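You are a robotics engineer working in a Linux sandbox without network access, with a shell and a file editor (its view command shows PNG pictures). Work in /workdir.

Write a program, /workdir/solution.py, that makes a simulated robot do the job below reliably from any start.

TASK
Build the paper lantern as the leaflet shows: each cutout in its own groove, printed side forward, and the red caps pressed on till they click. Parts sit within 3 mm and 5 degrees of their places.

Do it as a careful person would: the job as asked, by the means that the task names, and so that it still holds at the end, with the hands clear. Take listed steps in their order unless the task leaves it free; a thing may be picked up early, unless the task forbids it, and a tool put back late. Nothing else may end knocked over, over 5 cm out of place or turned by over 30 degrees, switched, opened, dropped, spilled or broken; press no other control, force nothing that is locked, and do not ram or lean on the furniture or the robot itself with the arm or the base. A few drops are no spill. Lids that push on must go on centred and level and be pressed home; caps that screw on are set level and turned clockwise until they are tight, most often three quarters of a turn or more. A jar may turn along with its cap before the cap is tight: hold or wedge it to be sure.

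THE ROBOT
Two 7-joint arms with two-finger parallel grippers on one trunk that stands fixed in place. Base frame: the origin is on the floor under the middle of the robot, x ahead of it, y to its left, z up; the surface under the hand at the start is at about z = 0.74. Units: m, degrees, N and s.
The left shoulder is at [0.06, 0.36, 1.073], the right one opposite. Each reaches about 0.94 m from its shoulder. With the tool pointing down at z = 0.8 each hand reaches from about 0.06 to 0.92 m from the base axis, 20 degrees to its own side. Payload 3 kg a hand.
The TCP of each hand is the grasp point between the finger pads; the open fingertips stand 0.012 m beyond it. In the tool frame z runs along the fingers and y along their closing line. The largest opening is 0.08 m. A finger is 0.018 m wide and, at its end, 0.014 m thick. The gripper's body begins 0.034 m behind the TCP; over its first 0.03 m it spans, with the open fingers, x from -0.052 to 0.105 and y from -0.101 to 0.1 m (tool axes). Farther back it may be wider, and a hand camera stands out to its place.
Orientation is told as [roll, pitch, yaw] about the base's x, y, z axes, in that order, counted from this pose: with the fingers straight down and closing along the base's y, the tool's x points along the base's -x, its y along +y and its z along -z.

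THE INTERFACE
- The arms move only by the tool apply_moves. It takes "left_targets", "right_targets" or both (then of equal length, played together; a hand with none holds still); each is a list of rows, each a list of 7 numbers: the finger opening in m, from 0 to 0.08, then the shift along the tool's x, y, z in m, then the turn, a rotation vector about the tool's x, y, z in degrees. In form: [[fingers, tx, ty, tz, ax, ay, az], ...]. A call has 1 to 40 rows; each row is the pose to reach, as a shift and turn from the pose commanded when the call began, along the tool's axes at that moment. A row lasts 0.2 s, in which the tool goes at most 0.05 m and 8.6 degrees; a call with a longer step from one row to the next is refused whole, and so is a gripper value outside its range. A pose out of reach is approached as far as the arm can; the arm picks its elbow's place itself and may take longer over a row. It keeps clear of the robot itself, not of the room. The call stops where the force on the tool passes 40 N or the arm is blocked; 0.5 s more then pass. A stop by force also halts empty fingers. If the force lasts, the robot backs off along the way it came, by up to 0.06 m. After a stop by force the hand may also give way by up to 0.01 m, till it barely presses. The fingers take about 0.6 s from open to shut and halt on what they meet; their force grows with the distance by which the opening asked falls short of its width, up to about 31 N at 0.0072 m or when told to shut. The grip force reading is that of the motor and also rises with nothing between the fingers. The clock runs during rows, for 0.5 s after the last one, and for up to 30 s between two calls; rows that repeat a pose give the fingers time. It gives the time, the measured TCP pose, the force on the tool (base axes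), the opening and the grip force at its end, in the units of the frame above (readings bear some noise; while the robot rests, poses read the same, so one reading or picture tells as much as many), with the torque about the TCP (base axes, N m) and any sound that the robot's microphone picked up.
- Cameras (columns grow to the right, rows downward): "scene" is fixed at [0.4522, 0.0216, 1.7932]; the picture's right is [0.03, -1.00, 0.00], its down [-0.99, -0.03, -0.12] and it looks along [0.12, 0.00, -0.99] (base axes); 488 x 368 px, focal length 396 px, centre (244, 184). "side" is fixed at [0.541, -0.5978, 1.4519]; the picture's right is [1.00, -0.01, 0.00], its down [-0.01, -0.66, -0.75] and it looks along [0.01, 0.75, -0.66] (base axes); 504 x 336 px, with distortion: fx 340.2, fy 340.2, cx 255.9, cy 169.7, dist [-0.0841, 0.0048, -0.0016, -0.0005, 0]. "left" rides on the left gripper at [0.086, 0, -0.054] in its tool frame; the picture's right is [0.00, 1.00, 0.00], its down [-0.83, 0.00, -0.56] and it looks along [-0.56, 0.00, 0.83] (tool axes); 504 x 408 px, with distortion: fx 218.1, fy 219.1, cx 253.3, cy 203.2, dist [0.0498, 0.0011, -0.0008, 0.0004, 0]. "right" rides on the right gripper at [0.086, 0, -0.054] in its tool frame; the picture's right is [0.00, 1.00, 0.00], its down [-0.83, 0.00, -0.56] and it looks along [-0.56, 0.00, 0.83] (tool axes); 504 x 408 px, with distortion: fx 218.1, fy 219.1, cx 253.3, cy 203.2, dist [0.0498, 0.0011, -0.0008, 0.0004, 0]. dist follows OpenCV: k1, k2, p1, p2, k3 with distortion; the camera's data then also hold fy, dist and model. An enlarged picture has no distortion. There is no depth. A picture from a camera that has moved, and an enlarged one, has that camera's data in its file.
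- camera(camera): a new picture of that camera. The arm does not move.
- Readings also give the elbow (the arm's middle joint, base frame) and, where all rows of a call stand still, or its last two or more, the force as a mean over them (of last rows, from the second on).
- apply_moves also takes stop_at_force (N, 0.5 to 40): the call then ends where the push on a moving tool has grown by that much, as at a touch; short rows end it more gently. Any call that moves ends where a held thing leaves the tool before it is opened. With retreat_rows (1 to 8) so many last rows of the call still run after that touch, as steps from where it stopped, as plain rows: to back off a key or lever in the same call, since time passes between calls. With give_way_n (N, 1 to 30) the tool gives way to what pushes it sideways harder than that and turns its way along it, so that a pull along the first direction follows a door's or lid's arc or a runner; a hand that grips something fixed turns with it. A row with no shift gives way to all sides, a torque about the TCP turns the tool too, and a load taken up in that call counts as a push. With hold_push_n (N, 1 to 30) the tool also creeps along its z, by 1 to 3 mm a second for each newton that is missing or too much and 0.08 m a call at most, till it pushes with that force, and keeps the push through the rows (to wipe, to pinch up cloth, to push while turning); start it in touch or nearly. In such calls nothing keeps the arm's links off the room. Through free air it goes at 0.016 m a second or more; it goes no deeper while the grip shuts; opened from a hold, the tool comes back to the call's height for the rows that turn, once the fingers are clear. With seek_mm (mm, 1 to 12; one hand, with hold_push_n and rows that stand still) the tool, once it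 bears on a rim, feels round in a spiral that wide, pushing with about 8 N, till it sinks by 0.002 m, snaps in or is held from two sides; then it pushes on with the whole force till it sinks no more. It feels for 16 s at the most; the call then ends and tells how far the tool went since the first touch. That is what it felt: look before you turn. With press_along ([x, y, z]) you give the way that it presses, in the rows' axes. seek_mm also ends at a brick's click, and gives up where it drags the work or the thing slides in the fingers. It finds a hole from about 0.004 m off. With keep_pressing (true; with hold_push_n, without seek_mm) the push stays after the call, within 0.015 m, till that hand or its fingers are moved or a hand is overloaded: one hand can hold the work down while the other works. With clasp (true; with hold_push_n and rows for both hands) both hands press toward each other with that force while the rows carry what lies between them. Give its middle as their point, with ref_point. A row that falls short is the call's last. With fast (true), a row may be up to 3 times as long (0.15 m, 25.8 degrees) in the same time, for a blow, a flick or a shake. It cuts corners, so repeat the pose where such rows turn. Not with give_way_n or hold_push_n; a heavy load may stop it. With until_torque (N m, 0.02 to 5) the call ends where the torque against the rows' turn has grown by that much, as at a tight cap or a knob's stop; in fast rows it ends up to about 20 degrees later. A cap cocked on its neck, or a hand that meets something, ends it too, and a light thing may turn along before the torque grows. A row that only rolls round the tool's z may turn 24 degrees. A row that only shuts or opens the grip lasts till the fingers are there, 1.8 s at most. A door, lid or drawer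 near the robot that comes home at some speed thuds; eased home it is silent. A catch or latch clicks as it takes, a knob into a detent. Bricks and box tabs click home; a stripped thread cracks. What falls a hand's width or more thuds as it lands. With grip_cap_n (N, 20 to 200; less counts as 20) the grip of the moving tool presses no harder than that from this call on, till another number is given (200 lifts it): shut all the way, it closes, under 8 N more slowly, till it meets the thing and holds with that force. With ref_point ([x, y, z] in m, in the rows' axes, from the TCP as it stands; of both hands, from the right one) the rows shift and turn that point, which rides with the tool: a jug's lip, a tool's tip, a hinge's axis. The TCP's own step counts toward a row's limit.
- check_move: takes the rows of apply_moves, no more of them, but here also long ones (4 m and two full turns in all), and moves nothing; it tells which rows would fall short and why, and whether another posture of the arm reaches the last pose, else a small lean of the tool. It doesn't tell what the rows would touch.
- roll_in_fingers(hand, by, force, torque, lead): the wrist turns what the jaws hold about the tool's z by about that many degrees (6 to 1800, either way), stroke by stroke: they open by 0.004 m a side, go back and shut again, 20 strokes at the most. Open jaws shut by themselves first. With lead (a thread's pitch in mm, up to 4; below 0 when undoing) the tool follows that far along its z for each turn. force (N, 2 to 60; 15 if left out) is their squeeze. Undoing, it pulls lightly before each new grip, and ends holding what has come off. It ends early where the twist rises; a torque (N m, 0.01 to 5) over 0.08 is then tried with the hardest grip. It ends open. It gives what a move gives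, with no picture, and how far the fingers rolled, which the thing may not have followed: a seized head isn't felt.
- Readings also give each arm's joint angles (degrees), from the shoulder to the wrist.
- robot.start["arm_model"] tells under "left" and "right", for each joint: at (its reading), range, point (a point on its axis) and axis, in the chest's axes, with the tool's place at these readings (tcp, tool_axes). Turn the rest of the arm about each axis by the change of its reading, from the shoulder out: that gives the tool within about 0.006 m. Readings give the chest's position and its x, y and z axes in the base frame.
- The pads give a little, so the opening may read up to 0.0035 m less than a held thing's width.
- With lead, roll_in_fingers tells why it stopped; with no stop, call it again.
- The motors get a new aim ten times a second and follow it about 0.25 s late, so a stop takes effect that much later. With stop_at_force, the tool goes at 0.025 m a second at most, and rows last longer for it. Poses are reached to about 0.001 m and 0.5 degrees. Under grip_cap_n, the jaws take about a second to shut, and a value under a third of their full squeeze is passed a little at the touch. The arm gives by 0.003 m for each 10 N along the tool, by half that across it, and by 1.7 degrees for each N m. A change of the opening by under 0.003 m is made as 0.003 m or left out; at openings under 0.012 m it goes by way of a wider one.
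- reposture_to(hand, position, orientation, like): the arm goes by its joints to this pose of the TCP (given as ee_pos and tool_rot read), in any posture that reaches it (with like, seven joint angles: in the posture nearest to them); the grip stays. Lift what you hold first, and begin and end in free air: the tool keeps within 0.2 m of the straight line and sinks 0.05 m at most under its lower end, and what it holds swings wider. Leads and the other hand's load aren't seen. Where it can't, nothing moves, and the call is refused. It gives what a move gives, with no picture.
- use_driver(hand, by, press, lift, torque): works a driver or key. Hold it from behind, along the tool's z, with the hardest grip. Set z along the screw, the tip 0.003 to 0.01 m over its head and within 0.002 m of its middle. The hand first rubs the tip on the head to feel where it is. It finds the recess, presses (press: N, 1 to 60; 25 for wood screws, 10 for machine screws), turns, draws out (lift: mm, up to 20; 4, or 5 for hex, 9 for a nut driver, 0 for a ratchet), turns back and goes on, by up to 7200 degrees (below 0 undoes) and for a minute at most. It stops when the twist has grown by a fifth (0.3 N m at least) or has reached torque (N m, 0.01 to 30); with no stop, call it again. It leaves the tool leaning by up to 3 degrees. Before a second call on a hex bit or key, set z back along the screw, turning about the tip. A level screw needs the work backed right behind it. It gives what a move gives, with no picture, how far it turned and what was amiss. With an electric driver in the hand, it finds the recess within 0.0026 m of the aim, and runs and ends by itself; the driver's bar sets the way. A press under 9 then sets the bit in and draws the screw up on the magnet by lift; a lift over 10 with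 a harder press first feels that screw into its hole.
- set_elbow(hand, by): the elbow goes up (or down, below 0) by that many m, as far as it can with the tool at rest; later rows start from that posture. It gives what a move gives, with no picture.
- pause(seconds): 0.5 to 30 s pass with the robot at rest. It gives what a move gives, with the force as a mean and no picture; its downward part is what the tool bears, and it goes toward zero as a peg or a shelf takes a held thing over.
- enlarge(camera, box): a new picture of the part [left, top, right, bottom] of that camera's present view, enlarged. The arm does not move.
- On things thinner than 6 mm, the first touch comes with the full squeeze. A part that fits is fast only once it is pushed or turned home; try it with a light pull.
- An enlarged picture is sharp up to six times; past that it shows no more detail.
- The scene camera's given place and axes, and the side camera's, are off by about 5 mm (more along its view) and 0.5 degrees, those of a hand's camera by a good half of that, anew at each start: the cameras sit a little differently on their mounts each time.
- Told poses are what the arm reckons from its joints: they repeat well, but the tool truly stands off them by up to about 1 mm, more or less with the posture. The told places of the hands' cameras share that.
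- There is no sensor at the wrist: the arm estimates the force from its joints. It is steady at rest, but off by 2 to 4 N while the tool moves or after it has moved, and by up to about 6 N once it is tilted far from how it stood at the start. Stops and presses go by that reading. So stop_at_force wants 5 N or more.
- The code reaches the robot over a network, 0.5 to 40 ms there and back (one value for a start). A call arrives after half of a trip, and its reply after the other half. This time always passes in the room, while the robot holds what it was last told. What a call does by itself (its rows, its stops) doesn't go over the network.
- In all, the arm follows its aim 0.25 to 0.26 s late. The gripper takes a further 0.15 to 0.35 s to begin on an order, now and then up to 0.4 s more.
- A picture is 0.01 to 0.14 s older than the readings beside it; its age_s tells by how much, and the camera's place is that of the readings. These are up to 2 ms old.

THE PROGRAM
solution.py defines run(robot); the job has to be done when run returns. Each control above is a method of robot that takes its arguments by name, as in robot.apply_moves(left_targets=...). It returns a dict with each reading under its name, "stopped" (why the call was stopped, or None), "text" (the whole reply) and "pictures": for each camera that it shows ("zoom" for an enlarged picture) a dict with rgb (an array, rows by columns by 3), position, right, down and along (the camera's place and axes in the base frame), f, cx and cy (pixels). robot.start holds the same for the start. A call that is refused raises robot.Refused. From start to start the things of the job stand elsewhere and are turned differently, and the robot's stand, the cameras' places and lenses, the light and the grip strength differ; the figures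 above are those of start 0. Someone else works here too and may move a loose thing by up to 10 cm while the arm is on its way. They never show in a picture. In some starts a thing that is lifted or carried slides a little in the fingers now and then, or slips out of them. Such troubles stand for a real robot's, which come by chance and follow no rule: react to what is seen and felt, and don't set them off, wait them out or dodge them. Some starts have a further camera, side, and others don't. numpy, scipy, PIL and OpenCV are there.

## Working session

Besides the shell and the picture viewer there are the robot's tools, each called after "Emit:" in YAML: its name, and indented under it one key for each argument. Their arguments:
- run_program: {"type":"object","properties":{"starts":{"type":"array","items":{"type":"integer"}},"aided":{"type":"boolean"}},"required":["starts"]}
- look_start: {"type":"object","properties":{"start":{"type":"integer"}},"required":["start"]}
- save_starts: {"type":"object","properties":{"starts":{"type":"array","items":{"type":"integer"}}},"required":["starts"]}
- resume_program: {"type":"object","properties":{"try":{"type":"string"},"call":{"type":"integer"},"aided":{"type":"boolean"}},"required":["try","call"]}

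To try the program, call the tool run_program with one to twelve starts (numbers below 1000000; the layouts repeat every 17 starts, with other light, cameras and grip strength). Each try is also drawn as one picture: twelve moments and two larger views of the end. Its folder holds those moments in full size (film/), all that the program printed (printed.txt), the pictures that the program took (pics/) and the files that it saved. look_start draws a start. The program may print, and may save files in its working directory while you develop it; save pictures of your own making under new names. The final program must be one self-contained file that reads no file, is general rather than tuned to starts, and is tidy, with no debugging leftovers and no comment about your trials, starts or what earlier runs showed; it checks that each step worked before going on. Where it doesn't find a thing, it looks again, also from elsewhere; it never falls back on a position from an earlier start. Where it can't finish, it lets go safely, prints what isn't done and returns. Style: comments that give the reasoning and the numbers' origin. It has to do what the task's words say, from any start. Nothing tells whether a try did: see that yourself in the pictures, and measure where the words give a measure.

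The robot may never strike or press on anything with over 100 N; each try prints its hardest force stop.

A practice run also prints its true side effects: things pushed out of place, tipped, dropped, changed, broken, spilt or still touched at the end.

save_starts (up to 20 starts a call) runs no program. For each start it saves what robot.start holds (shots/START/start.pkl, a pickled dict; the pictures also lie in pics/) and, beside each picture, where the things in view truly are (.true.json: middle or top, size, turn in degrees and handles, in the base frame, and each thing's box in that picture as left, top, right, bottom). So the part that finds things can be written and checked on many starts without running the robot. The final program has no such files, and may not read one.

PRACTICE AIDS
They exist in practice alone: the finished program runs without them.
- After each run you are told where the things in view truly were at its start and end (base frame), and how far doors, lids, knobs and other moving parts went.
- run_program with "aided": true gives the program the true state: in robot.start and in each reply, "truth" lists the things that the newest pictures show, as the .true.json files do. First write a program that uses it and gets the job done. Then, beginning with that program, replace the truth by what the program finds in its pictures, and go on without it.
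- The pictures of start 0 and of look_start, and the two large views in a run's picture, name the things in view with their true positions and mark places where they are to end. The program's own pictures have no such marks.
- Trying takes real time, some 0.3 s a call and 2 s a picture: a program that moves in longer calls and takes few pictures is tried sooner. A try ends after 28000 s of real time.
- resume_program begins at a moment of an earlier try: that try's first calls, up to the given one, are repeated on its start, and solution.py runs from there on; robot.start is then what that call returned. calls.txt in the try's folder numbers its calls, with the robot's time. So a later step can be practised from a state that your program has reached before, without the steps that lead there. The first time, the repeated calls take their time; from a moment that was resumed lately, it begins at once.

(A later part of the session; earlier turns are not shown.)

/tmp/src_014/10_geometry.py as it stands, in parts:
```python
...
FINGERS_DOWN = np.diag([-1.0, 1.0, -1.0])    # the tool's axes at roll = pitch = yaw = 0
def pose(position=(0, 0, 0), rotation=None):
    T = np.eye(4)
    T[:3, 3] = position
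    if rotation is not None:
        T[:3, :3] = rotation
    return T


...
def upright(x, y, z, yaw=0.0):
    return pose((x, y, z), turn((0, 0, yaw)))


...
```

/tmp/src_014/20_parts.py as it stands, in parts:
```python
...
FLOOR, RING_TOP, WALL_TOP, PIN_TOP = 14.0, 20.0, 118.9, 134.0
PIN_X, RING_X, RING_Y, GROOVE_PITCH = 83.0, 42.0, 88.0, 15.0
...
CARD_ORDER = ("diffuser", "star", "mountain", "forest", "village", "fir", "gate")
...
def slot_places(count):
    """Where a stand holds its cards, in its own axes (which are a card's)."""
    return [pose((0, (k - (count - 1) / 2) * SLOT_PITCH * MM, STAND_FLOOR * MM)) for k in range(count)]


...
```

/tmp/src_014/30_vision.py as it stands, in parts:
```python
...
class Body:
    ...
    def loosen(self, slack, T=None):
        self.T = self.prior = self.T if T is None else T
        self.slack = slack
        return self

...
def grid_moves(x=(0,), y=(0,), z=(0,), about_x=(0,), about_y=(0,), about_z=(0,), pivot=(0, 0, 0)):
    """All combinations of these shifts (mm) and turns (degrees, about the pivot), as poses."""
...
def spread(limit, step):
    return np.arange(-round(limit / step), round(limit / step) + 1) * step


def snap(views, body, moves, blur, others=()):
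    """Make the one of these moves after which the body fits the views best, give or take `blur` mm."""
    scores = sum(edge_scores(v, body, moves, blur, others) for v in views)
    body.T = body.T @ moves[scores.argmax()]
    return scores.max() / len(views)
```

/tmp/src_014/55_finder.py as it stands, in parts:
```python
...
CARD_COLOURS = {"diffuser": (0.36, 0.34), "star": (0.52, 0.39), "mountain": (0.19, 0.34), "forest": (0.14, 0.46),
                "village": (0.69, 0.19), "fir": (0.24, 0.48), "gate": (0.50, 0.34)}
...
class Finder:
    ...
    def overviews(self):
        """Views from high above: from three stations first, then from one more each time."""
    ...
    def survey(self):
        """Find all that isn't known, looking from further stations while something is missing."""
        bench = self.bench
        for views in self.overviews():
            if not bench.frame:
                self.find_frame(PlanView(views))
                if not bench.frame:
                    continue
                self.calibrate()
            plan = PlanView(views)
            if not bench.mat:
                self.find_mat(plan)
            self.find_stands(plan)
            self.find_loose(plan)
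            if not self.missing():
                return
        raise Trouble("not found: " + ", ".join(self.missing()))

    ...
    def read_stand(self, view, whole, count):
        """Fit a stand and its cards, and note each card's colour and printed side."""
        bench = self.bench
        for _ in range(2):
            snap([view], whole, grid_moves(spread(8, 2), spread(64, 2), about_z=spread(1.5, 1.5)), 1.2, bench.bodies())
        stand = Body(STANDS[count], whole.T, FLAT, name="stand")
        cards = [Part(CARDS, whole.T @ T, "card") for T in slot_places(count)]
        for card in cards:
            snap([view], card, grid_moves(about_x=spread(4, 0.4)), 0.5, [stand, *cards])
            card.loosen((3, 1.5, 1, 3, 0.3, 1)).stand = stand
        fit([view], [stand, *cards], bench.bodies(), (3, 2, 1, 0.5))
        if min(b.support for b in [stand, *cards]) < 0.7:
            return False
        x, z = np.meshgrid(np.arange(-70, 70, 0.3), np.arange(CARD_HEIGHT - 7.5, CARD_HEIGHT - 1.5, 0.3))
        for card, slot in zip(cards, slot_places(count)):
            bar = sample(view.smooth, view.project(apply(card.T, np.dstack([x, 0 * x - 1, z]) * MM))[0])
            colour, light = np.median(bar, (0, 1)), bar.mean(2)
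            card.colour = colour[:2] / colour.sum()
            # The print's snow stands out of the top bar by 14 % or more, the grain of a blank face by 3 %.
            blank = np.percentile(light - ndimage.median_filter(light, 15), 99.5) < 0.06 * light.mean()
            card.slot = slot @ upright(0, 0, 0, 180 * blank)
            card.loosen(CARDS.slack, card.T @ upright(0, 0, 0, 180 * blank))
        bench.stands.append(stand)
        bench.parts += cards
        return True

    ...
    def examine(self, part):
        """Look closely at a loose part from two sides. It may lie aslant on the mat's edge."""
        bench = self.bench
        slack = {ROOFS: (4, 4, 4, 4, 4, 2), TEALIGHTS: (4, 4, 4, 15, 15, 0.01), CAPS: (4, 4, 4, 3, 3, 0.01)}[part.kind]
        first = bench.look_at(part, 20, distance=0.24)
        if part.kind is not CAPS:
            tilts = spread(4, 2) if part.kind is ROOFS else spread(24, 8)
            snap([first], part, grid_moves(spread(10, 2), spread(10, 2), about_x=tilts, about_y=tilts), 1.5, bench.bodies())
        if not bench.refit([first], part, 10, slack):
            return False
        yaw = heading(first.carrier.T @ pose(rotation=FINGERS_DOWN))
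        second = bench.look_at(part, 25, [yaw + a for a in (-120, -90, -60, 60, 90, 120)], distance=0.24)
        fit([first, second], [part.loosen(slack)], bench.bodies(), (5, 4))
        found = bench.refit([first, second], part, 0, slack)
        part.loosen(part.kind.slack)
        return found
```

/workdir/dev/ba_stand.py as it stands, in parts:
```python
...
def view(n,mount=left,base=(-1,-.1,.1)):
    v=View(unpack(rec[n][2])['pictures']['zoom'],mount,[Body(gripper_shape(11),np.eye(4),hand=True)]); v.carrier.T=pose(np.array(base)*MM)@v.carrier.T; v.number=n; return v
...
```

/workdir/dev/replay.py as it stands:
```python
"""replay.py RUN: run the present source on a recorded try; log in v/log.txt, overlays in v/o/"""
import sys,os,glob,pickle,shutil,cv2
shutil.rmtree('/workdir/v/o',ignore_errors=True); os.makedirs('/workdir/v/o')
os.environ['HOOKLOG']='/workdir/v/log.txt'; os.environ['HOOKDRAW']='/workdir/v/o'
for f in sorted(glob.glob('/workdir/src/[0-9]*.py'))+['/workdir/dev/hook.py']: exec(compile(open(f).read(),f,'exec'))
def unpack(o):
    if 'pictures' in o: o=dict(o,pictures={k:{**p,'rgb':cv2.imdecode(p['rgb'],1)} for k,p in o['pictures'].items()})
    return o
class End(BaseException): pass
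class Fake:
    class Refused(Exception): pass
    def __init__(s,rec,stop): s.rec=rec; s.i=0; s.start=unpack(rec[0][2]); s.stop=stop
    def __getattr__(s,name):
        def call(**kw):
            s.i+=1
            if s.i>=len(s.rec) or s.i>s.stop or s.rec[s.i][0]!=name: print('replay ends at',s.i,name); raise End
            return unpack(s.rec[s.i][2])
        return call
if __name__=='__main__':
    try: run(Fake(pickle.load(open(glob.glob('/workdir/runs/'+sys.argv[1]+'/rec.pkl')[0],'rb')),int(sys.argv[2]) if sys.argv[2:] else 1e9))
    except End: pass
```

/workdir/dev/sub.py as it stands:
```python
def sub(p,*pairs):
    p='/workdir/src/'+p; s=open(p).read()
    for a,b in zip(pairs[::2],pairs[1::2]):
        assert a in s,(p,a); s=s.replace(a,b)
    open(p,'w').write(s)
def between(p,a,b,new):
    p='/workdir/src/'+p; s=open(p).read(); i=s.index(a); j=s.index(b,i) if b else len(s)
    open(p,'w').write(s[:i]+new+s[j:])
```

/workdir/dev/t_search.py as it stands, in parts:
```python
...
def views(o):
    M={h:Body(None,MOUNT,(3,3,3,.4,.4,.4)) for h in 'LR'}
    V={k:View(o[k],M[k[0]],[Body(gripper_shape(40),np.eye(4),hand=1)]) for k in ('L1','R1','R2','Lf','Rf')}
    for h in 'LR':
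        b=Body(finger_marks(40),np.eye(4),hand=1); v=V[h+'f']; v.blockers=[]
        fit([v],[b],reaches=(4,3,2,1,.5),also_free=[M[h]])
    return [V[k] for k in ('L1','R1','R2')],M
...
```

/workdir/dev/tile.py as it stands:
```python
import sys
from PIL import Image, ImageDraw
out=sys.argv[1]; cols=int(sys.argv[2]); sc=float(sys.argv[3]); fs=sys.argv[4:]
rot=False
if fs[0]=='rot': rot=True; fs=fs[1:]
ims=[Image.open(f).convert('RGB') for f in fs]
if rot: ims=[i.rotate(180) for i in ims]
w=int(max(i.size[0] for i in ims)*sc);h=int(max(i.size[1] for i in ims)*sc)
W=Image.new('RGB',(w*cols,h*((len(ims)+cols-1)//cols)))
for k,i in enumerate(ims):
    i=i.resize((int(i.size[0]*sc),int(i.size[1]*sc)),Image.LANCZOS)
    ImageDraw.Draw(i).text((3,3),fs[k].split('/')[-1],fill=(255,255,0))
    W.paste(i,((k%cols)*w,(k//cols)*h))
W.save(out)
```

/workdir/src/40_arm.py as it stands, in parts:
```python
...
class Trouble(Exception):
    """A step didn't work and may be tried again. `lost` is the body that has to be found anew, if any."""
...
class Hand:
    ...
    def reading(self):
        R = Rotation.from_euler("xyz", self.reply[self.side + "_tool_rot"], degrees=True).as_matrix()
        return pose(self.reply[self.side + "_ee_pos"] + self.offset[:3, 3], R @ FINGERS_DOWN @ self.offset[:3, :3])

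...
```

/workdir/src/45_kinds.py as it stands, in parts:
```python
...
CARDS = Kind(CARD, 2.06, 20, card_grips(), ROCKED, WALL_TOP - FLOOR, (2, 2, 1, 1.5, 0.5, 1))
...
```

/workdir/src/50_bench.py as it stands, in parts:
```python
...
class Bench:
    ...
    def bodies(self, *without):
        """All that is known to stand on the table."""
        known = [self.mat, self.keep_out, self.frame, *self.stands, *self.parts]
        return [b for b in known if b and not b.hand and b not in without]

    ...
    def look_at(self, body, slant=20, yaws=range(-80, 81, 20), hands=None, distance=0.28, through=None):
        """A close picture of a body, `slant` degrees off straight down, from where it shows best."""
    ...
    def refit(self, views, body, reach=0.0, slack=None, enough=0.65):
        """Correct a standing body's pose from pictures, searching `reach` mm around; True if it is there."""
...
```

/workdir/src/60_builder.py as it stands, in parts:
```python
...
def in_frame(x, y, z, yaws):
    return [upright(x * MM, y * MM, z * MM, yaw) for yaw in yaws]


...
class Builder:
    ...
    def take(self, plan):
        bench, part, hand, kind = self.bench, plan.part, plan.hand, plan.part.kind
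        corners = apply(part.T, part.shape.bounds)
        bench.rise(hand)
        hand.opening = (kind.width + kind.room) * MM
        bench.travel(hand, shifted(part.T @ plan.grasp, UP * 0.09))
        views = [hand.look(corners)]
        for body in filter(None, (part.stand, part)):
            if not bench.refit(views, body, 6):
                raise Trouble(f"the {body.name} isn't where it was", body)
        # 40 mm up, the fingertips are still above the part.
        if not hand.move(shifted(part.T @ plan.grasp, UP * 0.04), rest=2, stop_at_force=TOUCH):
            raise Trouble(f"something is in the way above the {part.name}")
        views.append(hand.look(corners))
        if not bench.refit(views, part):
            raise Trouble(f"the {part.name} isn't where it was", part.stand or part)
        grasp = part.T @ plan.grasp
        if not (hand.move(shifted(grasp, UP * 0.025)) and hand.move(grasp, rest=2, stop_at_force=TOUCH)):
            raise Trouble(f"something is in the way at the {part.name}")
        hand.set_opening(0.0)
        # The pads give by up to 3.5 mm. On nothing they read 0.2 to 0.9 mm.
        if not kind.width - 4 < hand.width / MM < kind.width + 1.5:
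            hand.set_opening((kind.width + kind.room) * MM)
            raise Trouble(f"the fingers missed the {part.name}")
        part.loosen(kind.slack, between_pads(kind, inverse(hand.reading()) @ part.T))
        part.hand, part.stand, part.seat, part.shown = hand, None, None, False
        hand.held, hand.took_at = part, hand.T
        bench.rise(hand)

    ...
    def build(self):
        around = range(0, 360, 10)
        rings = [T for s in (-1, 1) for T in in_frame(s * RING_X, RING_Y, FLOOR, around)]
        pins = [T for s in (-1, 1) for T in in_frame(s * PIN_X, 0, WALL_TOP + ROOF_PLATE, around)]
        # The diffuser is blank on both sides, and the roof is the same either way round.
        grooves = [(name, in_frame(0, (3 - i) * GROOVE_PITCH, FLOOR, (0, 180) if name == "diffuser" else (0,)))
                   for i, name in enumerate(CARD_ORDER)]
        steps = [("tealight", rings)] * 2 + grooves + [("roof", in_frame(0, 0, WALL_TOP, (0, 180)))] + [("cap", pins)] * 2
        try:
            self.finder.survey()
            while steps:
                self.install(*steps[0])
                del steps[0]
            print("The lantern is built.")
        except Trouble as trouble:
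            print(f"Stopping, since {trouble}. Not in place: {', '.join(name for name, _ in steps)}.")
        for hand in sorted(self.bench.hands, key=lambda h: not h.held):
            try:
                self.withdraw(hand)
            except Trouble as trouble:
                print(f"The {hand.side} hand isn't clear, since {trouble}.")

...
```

View /workdir/runs/015_start6/film.png

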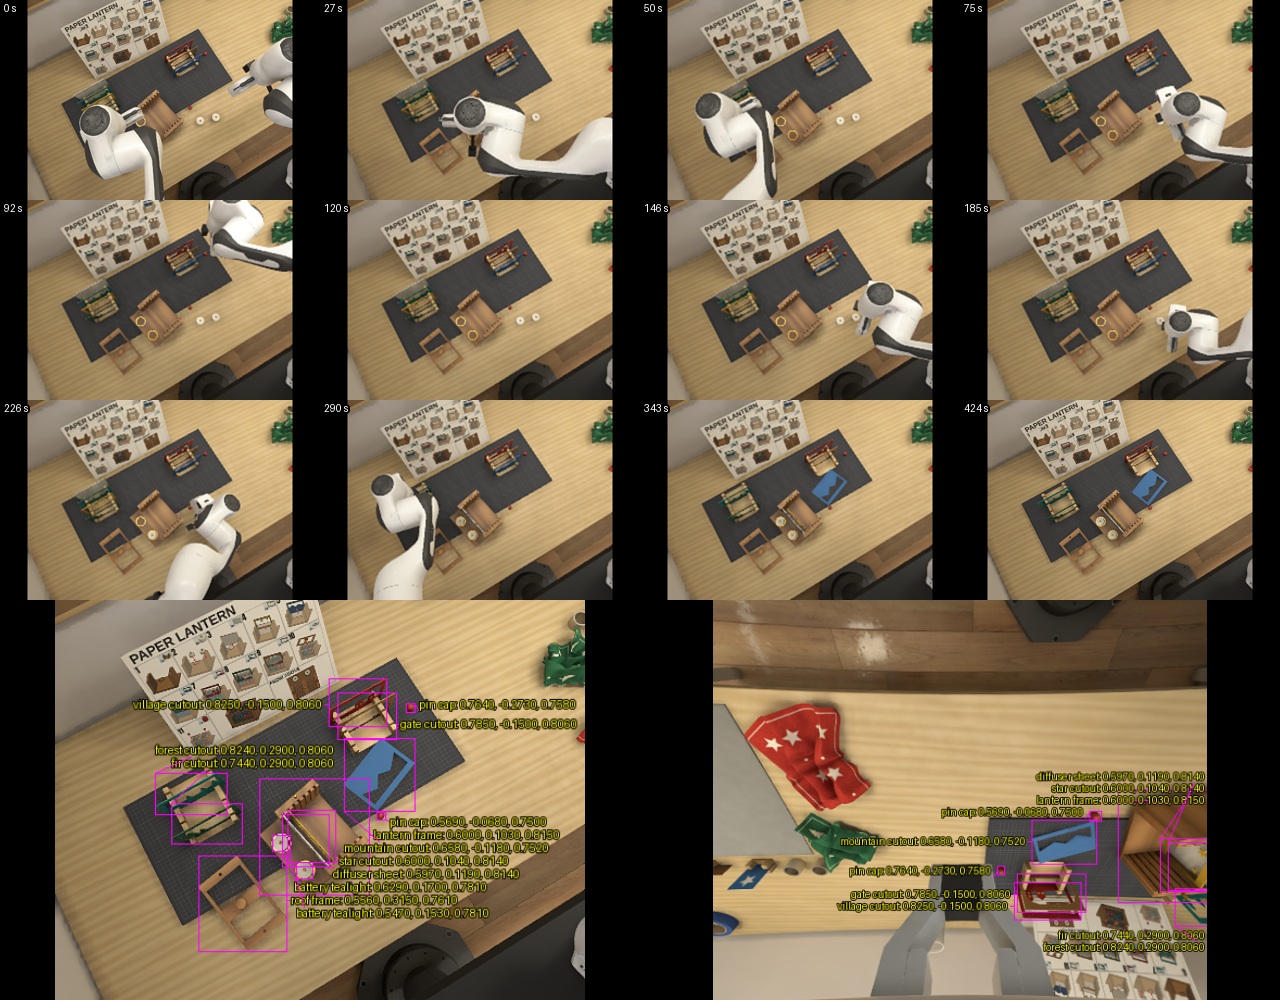

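```bash
cd /workdir; python - <<'E'
exec(open('dev/sub.py').read())
between('40_arm.py','    def reading(self):','    def spare_reach','''    def reading(self):
        R = Rotation.from_euler("xyz", self.reply[self.side + "_tool_rot"], degrees=True).as_matrix()
        return pose(self.reply[self.side + "_ee_pos"] + self.offset[:3, 3], R @ FINGERS_DOWN @ self.offset[:3, :3])

    def sync(self, view):
        """Things are measured from the poses that the pictures tell, so bring the readings into line with those."""
        seen = view.carrier.T
        self.T = pose(self.T[:3, 3] + seen[:3, 3] - self.reading()[:3, 3], seen[:3, :3])
        self.offset = np.eye(4)
        told = self.reading()
        self.offset = pose(seen[:3, 3] - told[:3, 3], told[:3, :3].T @ seen[:3, :3])

''')
E
python dev/replay.py 015_start6 120; grep -E "fit|TROUBLE|exam" v/log.txt | awk '$1>=60' | cut -c1-150 | head -40; python dev/tile.py v/t.png 3 0.6 v/o/062.jpg v/o/074.jpg v/o/089.jpg v/o/091.jpg v/o/115.jpg $(ls v/o/08[0-7].jpg | tail -1)
```

```text
Trying again, since the tealight isn't where it was.
replay ends at 121 enlarge
 60 101.5 examine roof
 62 105.2   fit [62] roof 0.61/470 moved [0.4 0.6 1.8][-1.3 1.5 -0.5] at [558.4 315.5 741.7] 9.4 tilt 3.7
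 62 105.2 examine roof
 64 106.7   fit [64] roof 0.49/473 moved [-0.1 0.3 1.5][0.7 -1.6 0.1] at [567.5 315.7 741.8] 9.4 tilt 5.0
 64 106.7 examine roof
 66 108.4   fit [66] roof 0.28/367 moved [0.6 -1.4 -3.7][-4.0 0.4 -0.4] at [527.4 309.5 736.3] 9.2 tilt 1.4
 66 108.4 examine roof
 68 110.3   fit [68] roof 0.45/447 moved [0.4 0.5 1.7][0.8 0.5 -0.0] at [614.4 325.1 749.7] 9.4 tilt 3.5
 71 116.5 examine roof
 74 123.0   fit [74] roof 0.65/475 moved [0.2 0.3 1.8][-1.6 1.4 -0.5] at [558.7 315.3 741.6] 9.4 tilt 3.5
 74 123.0 examine roof
 76 124.4   fit [76] roof 0.46/478 moved [-0.3 0.2 1.6][0.5 -2.4 0.4] at [567.1 316.1 741.9] 9.8 tilt 5.7
 76 124.4 examine roof
 78 126.2   fit [78] roof 0.41/483 moved [-0.1 -0.5 0.3][-4.0 0.1 -0.5] at [531.0 310.5 740.5] 9.5 tilt 4.3
 78 126.2 examine roof
 80 128.1   fit [80] roof 0.37/420 moved [0.5 -0.1 -0.0][-2.5 -0.9 0.1] at [616.0 315.6 748.0] 8.6 tilt 5.2
 82 131.1 examine roof
 84 134.7   fit [84] roof 0.81/412 moved [0.1 0.5 3.1][-2.4 -2.7 0.5] at [559.0 315.1 743.1] 9.4 tilt 3.6
 86 137.5   fit [84, 86] roof 0.82/926 moved [-0.1 0.2 1.6][1.9 -1.1 0.0] at [558.8 315.3 744.7] 9.4 tilt 3.9
 86 137.5   fit [84, 86] roof 0.87/970 moved [-0.0 0.1 -0.1][0.1 0.1 -0.1] at [558.8 315.4 744.6] 9.3 tilt 3.7
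 89 145.6   fit [89] tealight 1.00/89 moved [0.2 0.0 -0.0][0.0 -0.1 -0.0] at [472.0 -146.0 739.6] -0.0 tilt 0.3
 91 151.6   fit [89, 91] tealight 0.46/194 moved [-1.0 -0.0 -0.0][0.0 -0.0 -0.0] at [472.0 -146.1 739.5] -0.0 tilt 0.3
 91 151.6 TROUBLE the tealight isn't where it was
100 167.0 examine tealight
102 171.0   fit [102] tealight 1.00/91 moved [0.2 -1.6 -0.1][-7.6 0.0 -0.0] at [433.7 -94.6 739.5] 0.0 tilt 0.4
104 173.7   fit [102, 104] tealight 0.99/183 moved [0.0 -0.0 -0.1][-0.2 -0.0 -0.0] at [433.7 -94.6 739.4] 0.0 tilt 0.3
104 173.7   fit [102, 104] tealight 1.00/183 moved [0.1 -0.0 0.1][0.1 -0.0 -0.0] at [433.8 -94.6 739.6] 0.0 tilt 0.3
106 178.8   fit [106] tealight 1.00/90 moved [0.2 0.1 -0.1][-0.1 -0.1 -0.0] at [434.0 -94.5 739.4] 0.0 tilt 0.3
108 184.8   fit [106, 108] tealight 1.00/194 moved [-0.3 -0.0 0.4][0.1 -0.1 -0.0] at [433.7 -95.1 739.8] 0.0 tilt 0.5
115 193.7   fit [114, 115] frame 0.95/732 moved [0.2 -0.1 -0.6][-0.1 -0.1 0.1] at [607.2 75.2 746.7] 11.8 tilt 0.2
115 193.7   fit [115] tealight 0.21/58 moved [0.4 0.0 -0.3][0.1 0.4 0.0] at [0.4 0.0 -0.3] 0.0 tilt 179.6
115 193.7   fit [115] tealight 0.98/58 moved [-0.2 -0.1 0.2][-0.1 0.8 0.1] at [-0.8 -0.1 5.4] 0.1 tilt 179.8
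118 200.2   fit [117, 118] frame 0.99/558 moved [0.5 0.1 0.2][0.0 0.1 0.3] at [606.7 75.2 746.9] 11.7 tilt 0.2
118 200.2   fit [118] tealight 0.98/82 moved [0.3 0.0 -0.3][0.1 -0.5 0.1] at [0.3 0.0 -0.3] 0.1 tilt 179.5
```

View /workdir/v/t.png

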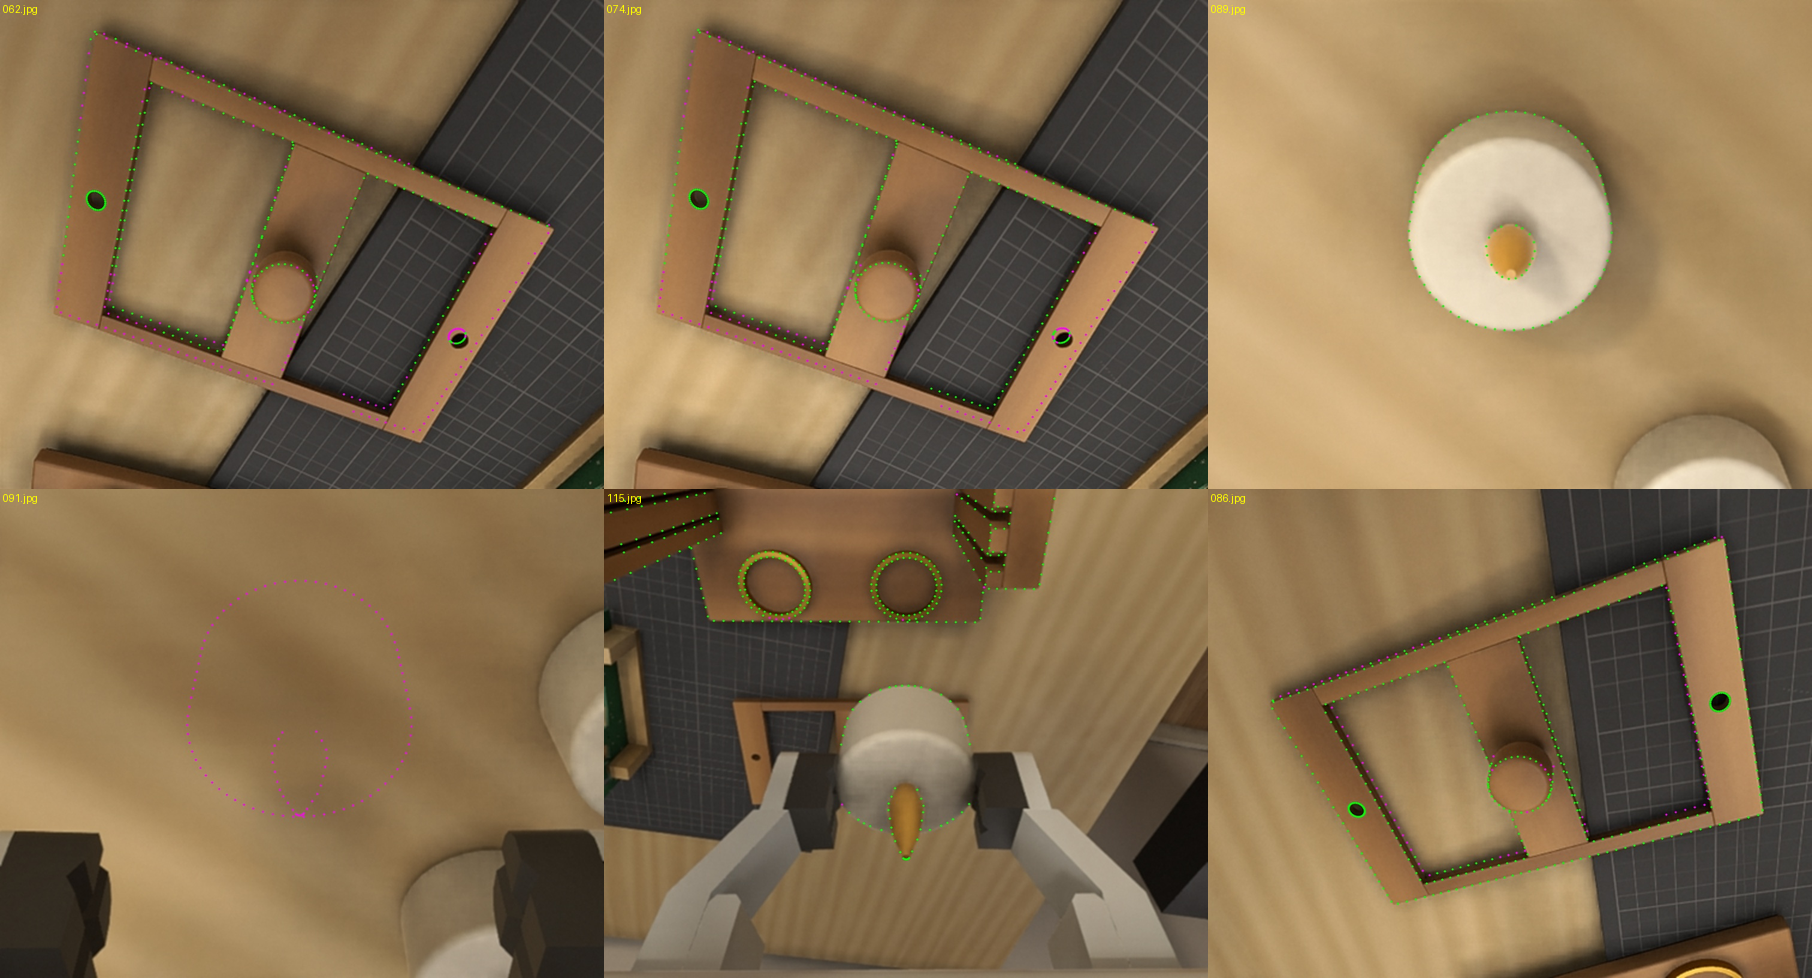

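```bash
cd /workdir; python - <<'E'
exec(open('dev/sub.py').read())
sub('55_finder.py','''            snap([first], part, grid_moves(spread(10, 2), spread(10, 2), about_x=tilts, about_y=tilts), 1.5, bench.bodies())''',
'''            moves = grid_moves(spread(10, 2), spread(10, 2), spread(4, 4), about_x=tilts, about_y=tilts)
            snap([first], part, moves, 1.5, bench.bodies())''',
'''            blank = np.percentile(light - ndimage.median_filter(light, 15), 99.5) < 0.06 * light.mean()
            card.slot = slot @ upright(0, 0, 0, 180 * blank)
            card.loosen(CARDS.slack, card.T @ upright(0, 0, 0, 180 * blank))
''','''            card.blank = np.percentile(light - ndimage.median_filter(light, 15), 99.5) < 0.06 * light.mean()
        # The palest card may be the diffuser, which is blank on both sides. It counts as facing like the others.
        palest = min(cards, key=lambda card: np.ptp([*card.colour, 1 - card.colour.sum()]))
        if np.linalg.norm(palest.colour - CARD_COLOURS["diffuser"]) < 0.07:
            palest.blank = np.mean([card.blank for card in cards if card is not palest]) > 0.5
        for card, slot in zip(cards, slot_places(count)):
            card.slot = slot @ upright(0, 0, 0, 180 * card.blank)
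            card.loosen(CARDS.slack, card.T @ upright(0, 0, 0, 180 * card.blank))
''','''        for card, slot in zip(cards, slot_places(count)):
            bar =''','''        for card in cards:
            bar =''')
sub('60_builder.py','''        if not bench.refit(views, part):
            raise Trouble(f"the {part.name} isn't where it was", part.stand or part)''','''        if not (bench.refit(views[-1:], part, enough=0.55) and bench.refit(views, part)):
            raise Trouble(f"the {part.name} isn't where it was", part.stand or part)''',
'''        # The diffuser is blank on both sides, and the roof is the same either way round.
        grooves = [(name, in_frame(0, (3 - i) * GROOVE_PITCH, FLOOR, (0, 180) if name == "diffuser" else (0,)))
                   for i, name in enumerate(CARD_ORDER)]
''','''        grooves = [(name, in_frame(0, (3 - i) * GROOVE_PITCH, FLOOR, [0])) for i, name in enumerate(CARD_ORDER)]
''')
sub('55_finder.py','''            for views in self.overviews():
                break
            bench.look_at(body)
            raise Trouble(f"the {body.name} is lost")''','''            for views in self.overviews():
                break
            raise SystemExit''')
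E
python dev/replay.py 015_start6 63; grep -E "fit|TROUBLE|exam" v/log.txt | awk '$1>=60' | cut -c1-150 | head; sed -i 's/raise SystemExit/raise Lost/' src/55_finder.py; cat >> dev/hook.py <<'E'
class Lost(Exception): pass
_run2 = run
def run(robot):
    try: _run2(robot)
    except Lost: print('card lost')
E
python dev/build.py dev/hook.py
```

```text
replay ends at 64 enlarge
 60 101.5 examine roof
 62 105.2   fit [62] roof 0.90/504 moved [0.1 -0.7 0.8][-4.5 0.1 -0.1] at [558.7 315.3 744.6] 9.3 tilt 3.7
    if self.examine(part):
  File "/workdir/src/55_finder.py", line 237, in examine
1656 lines
```

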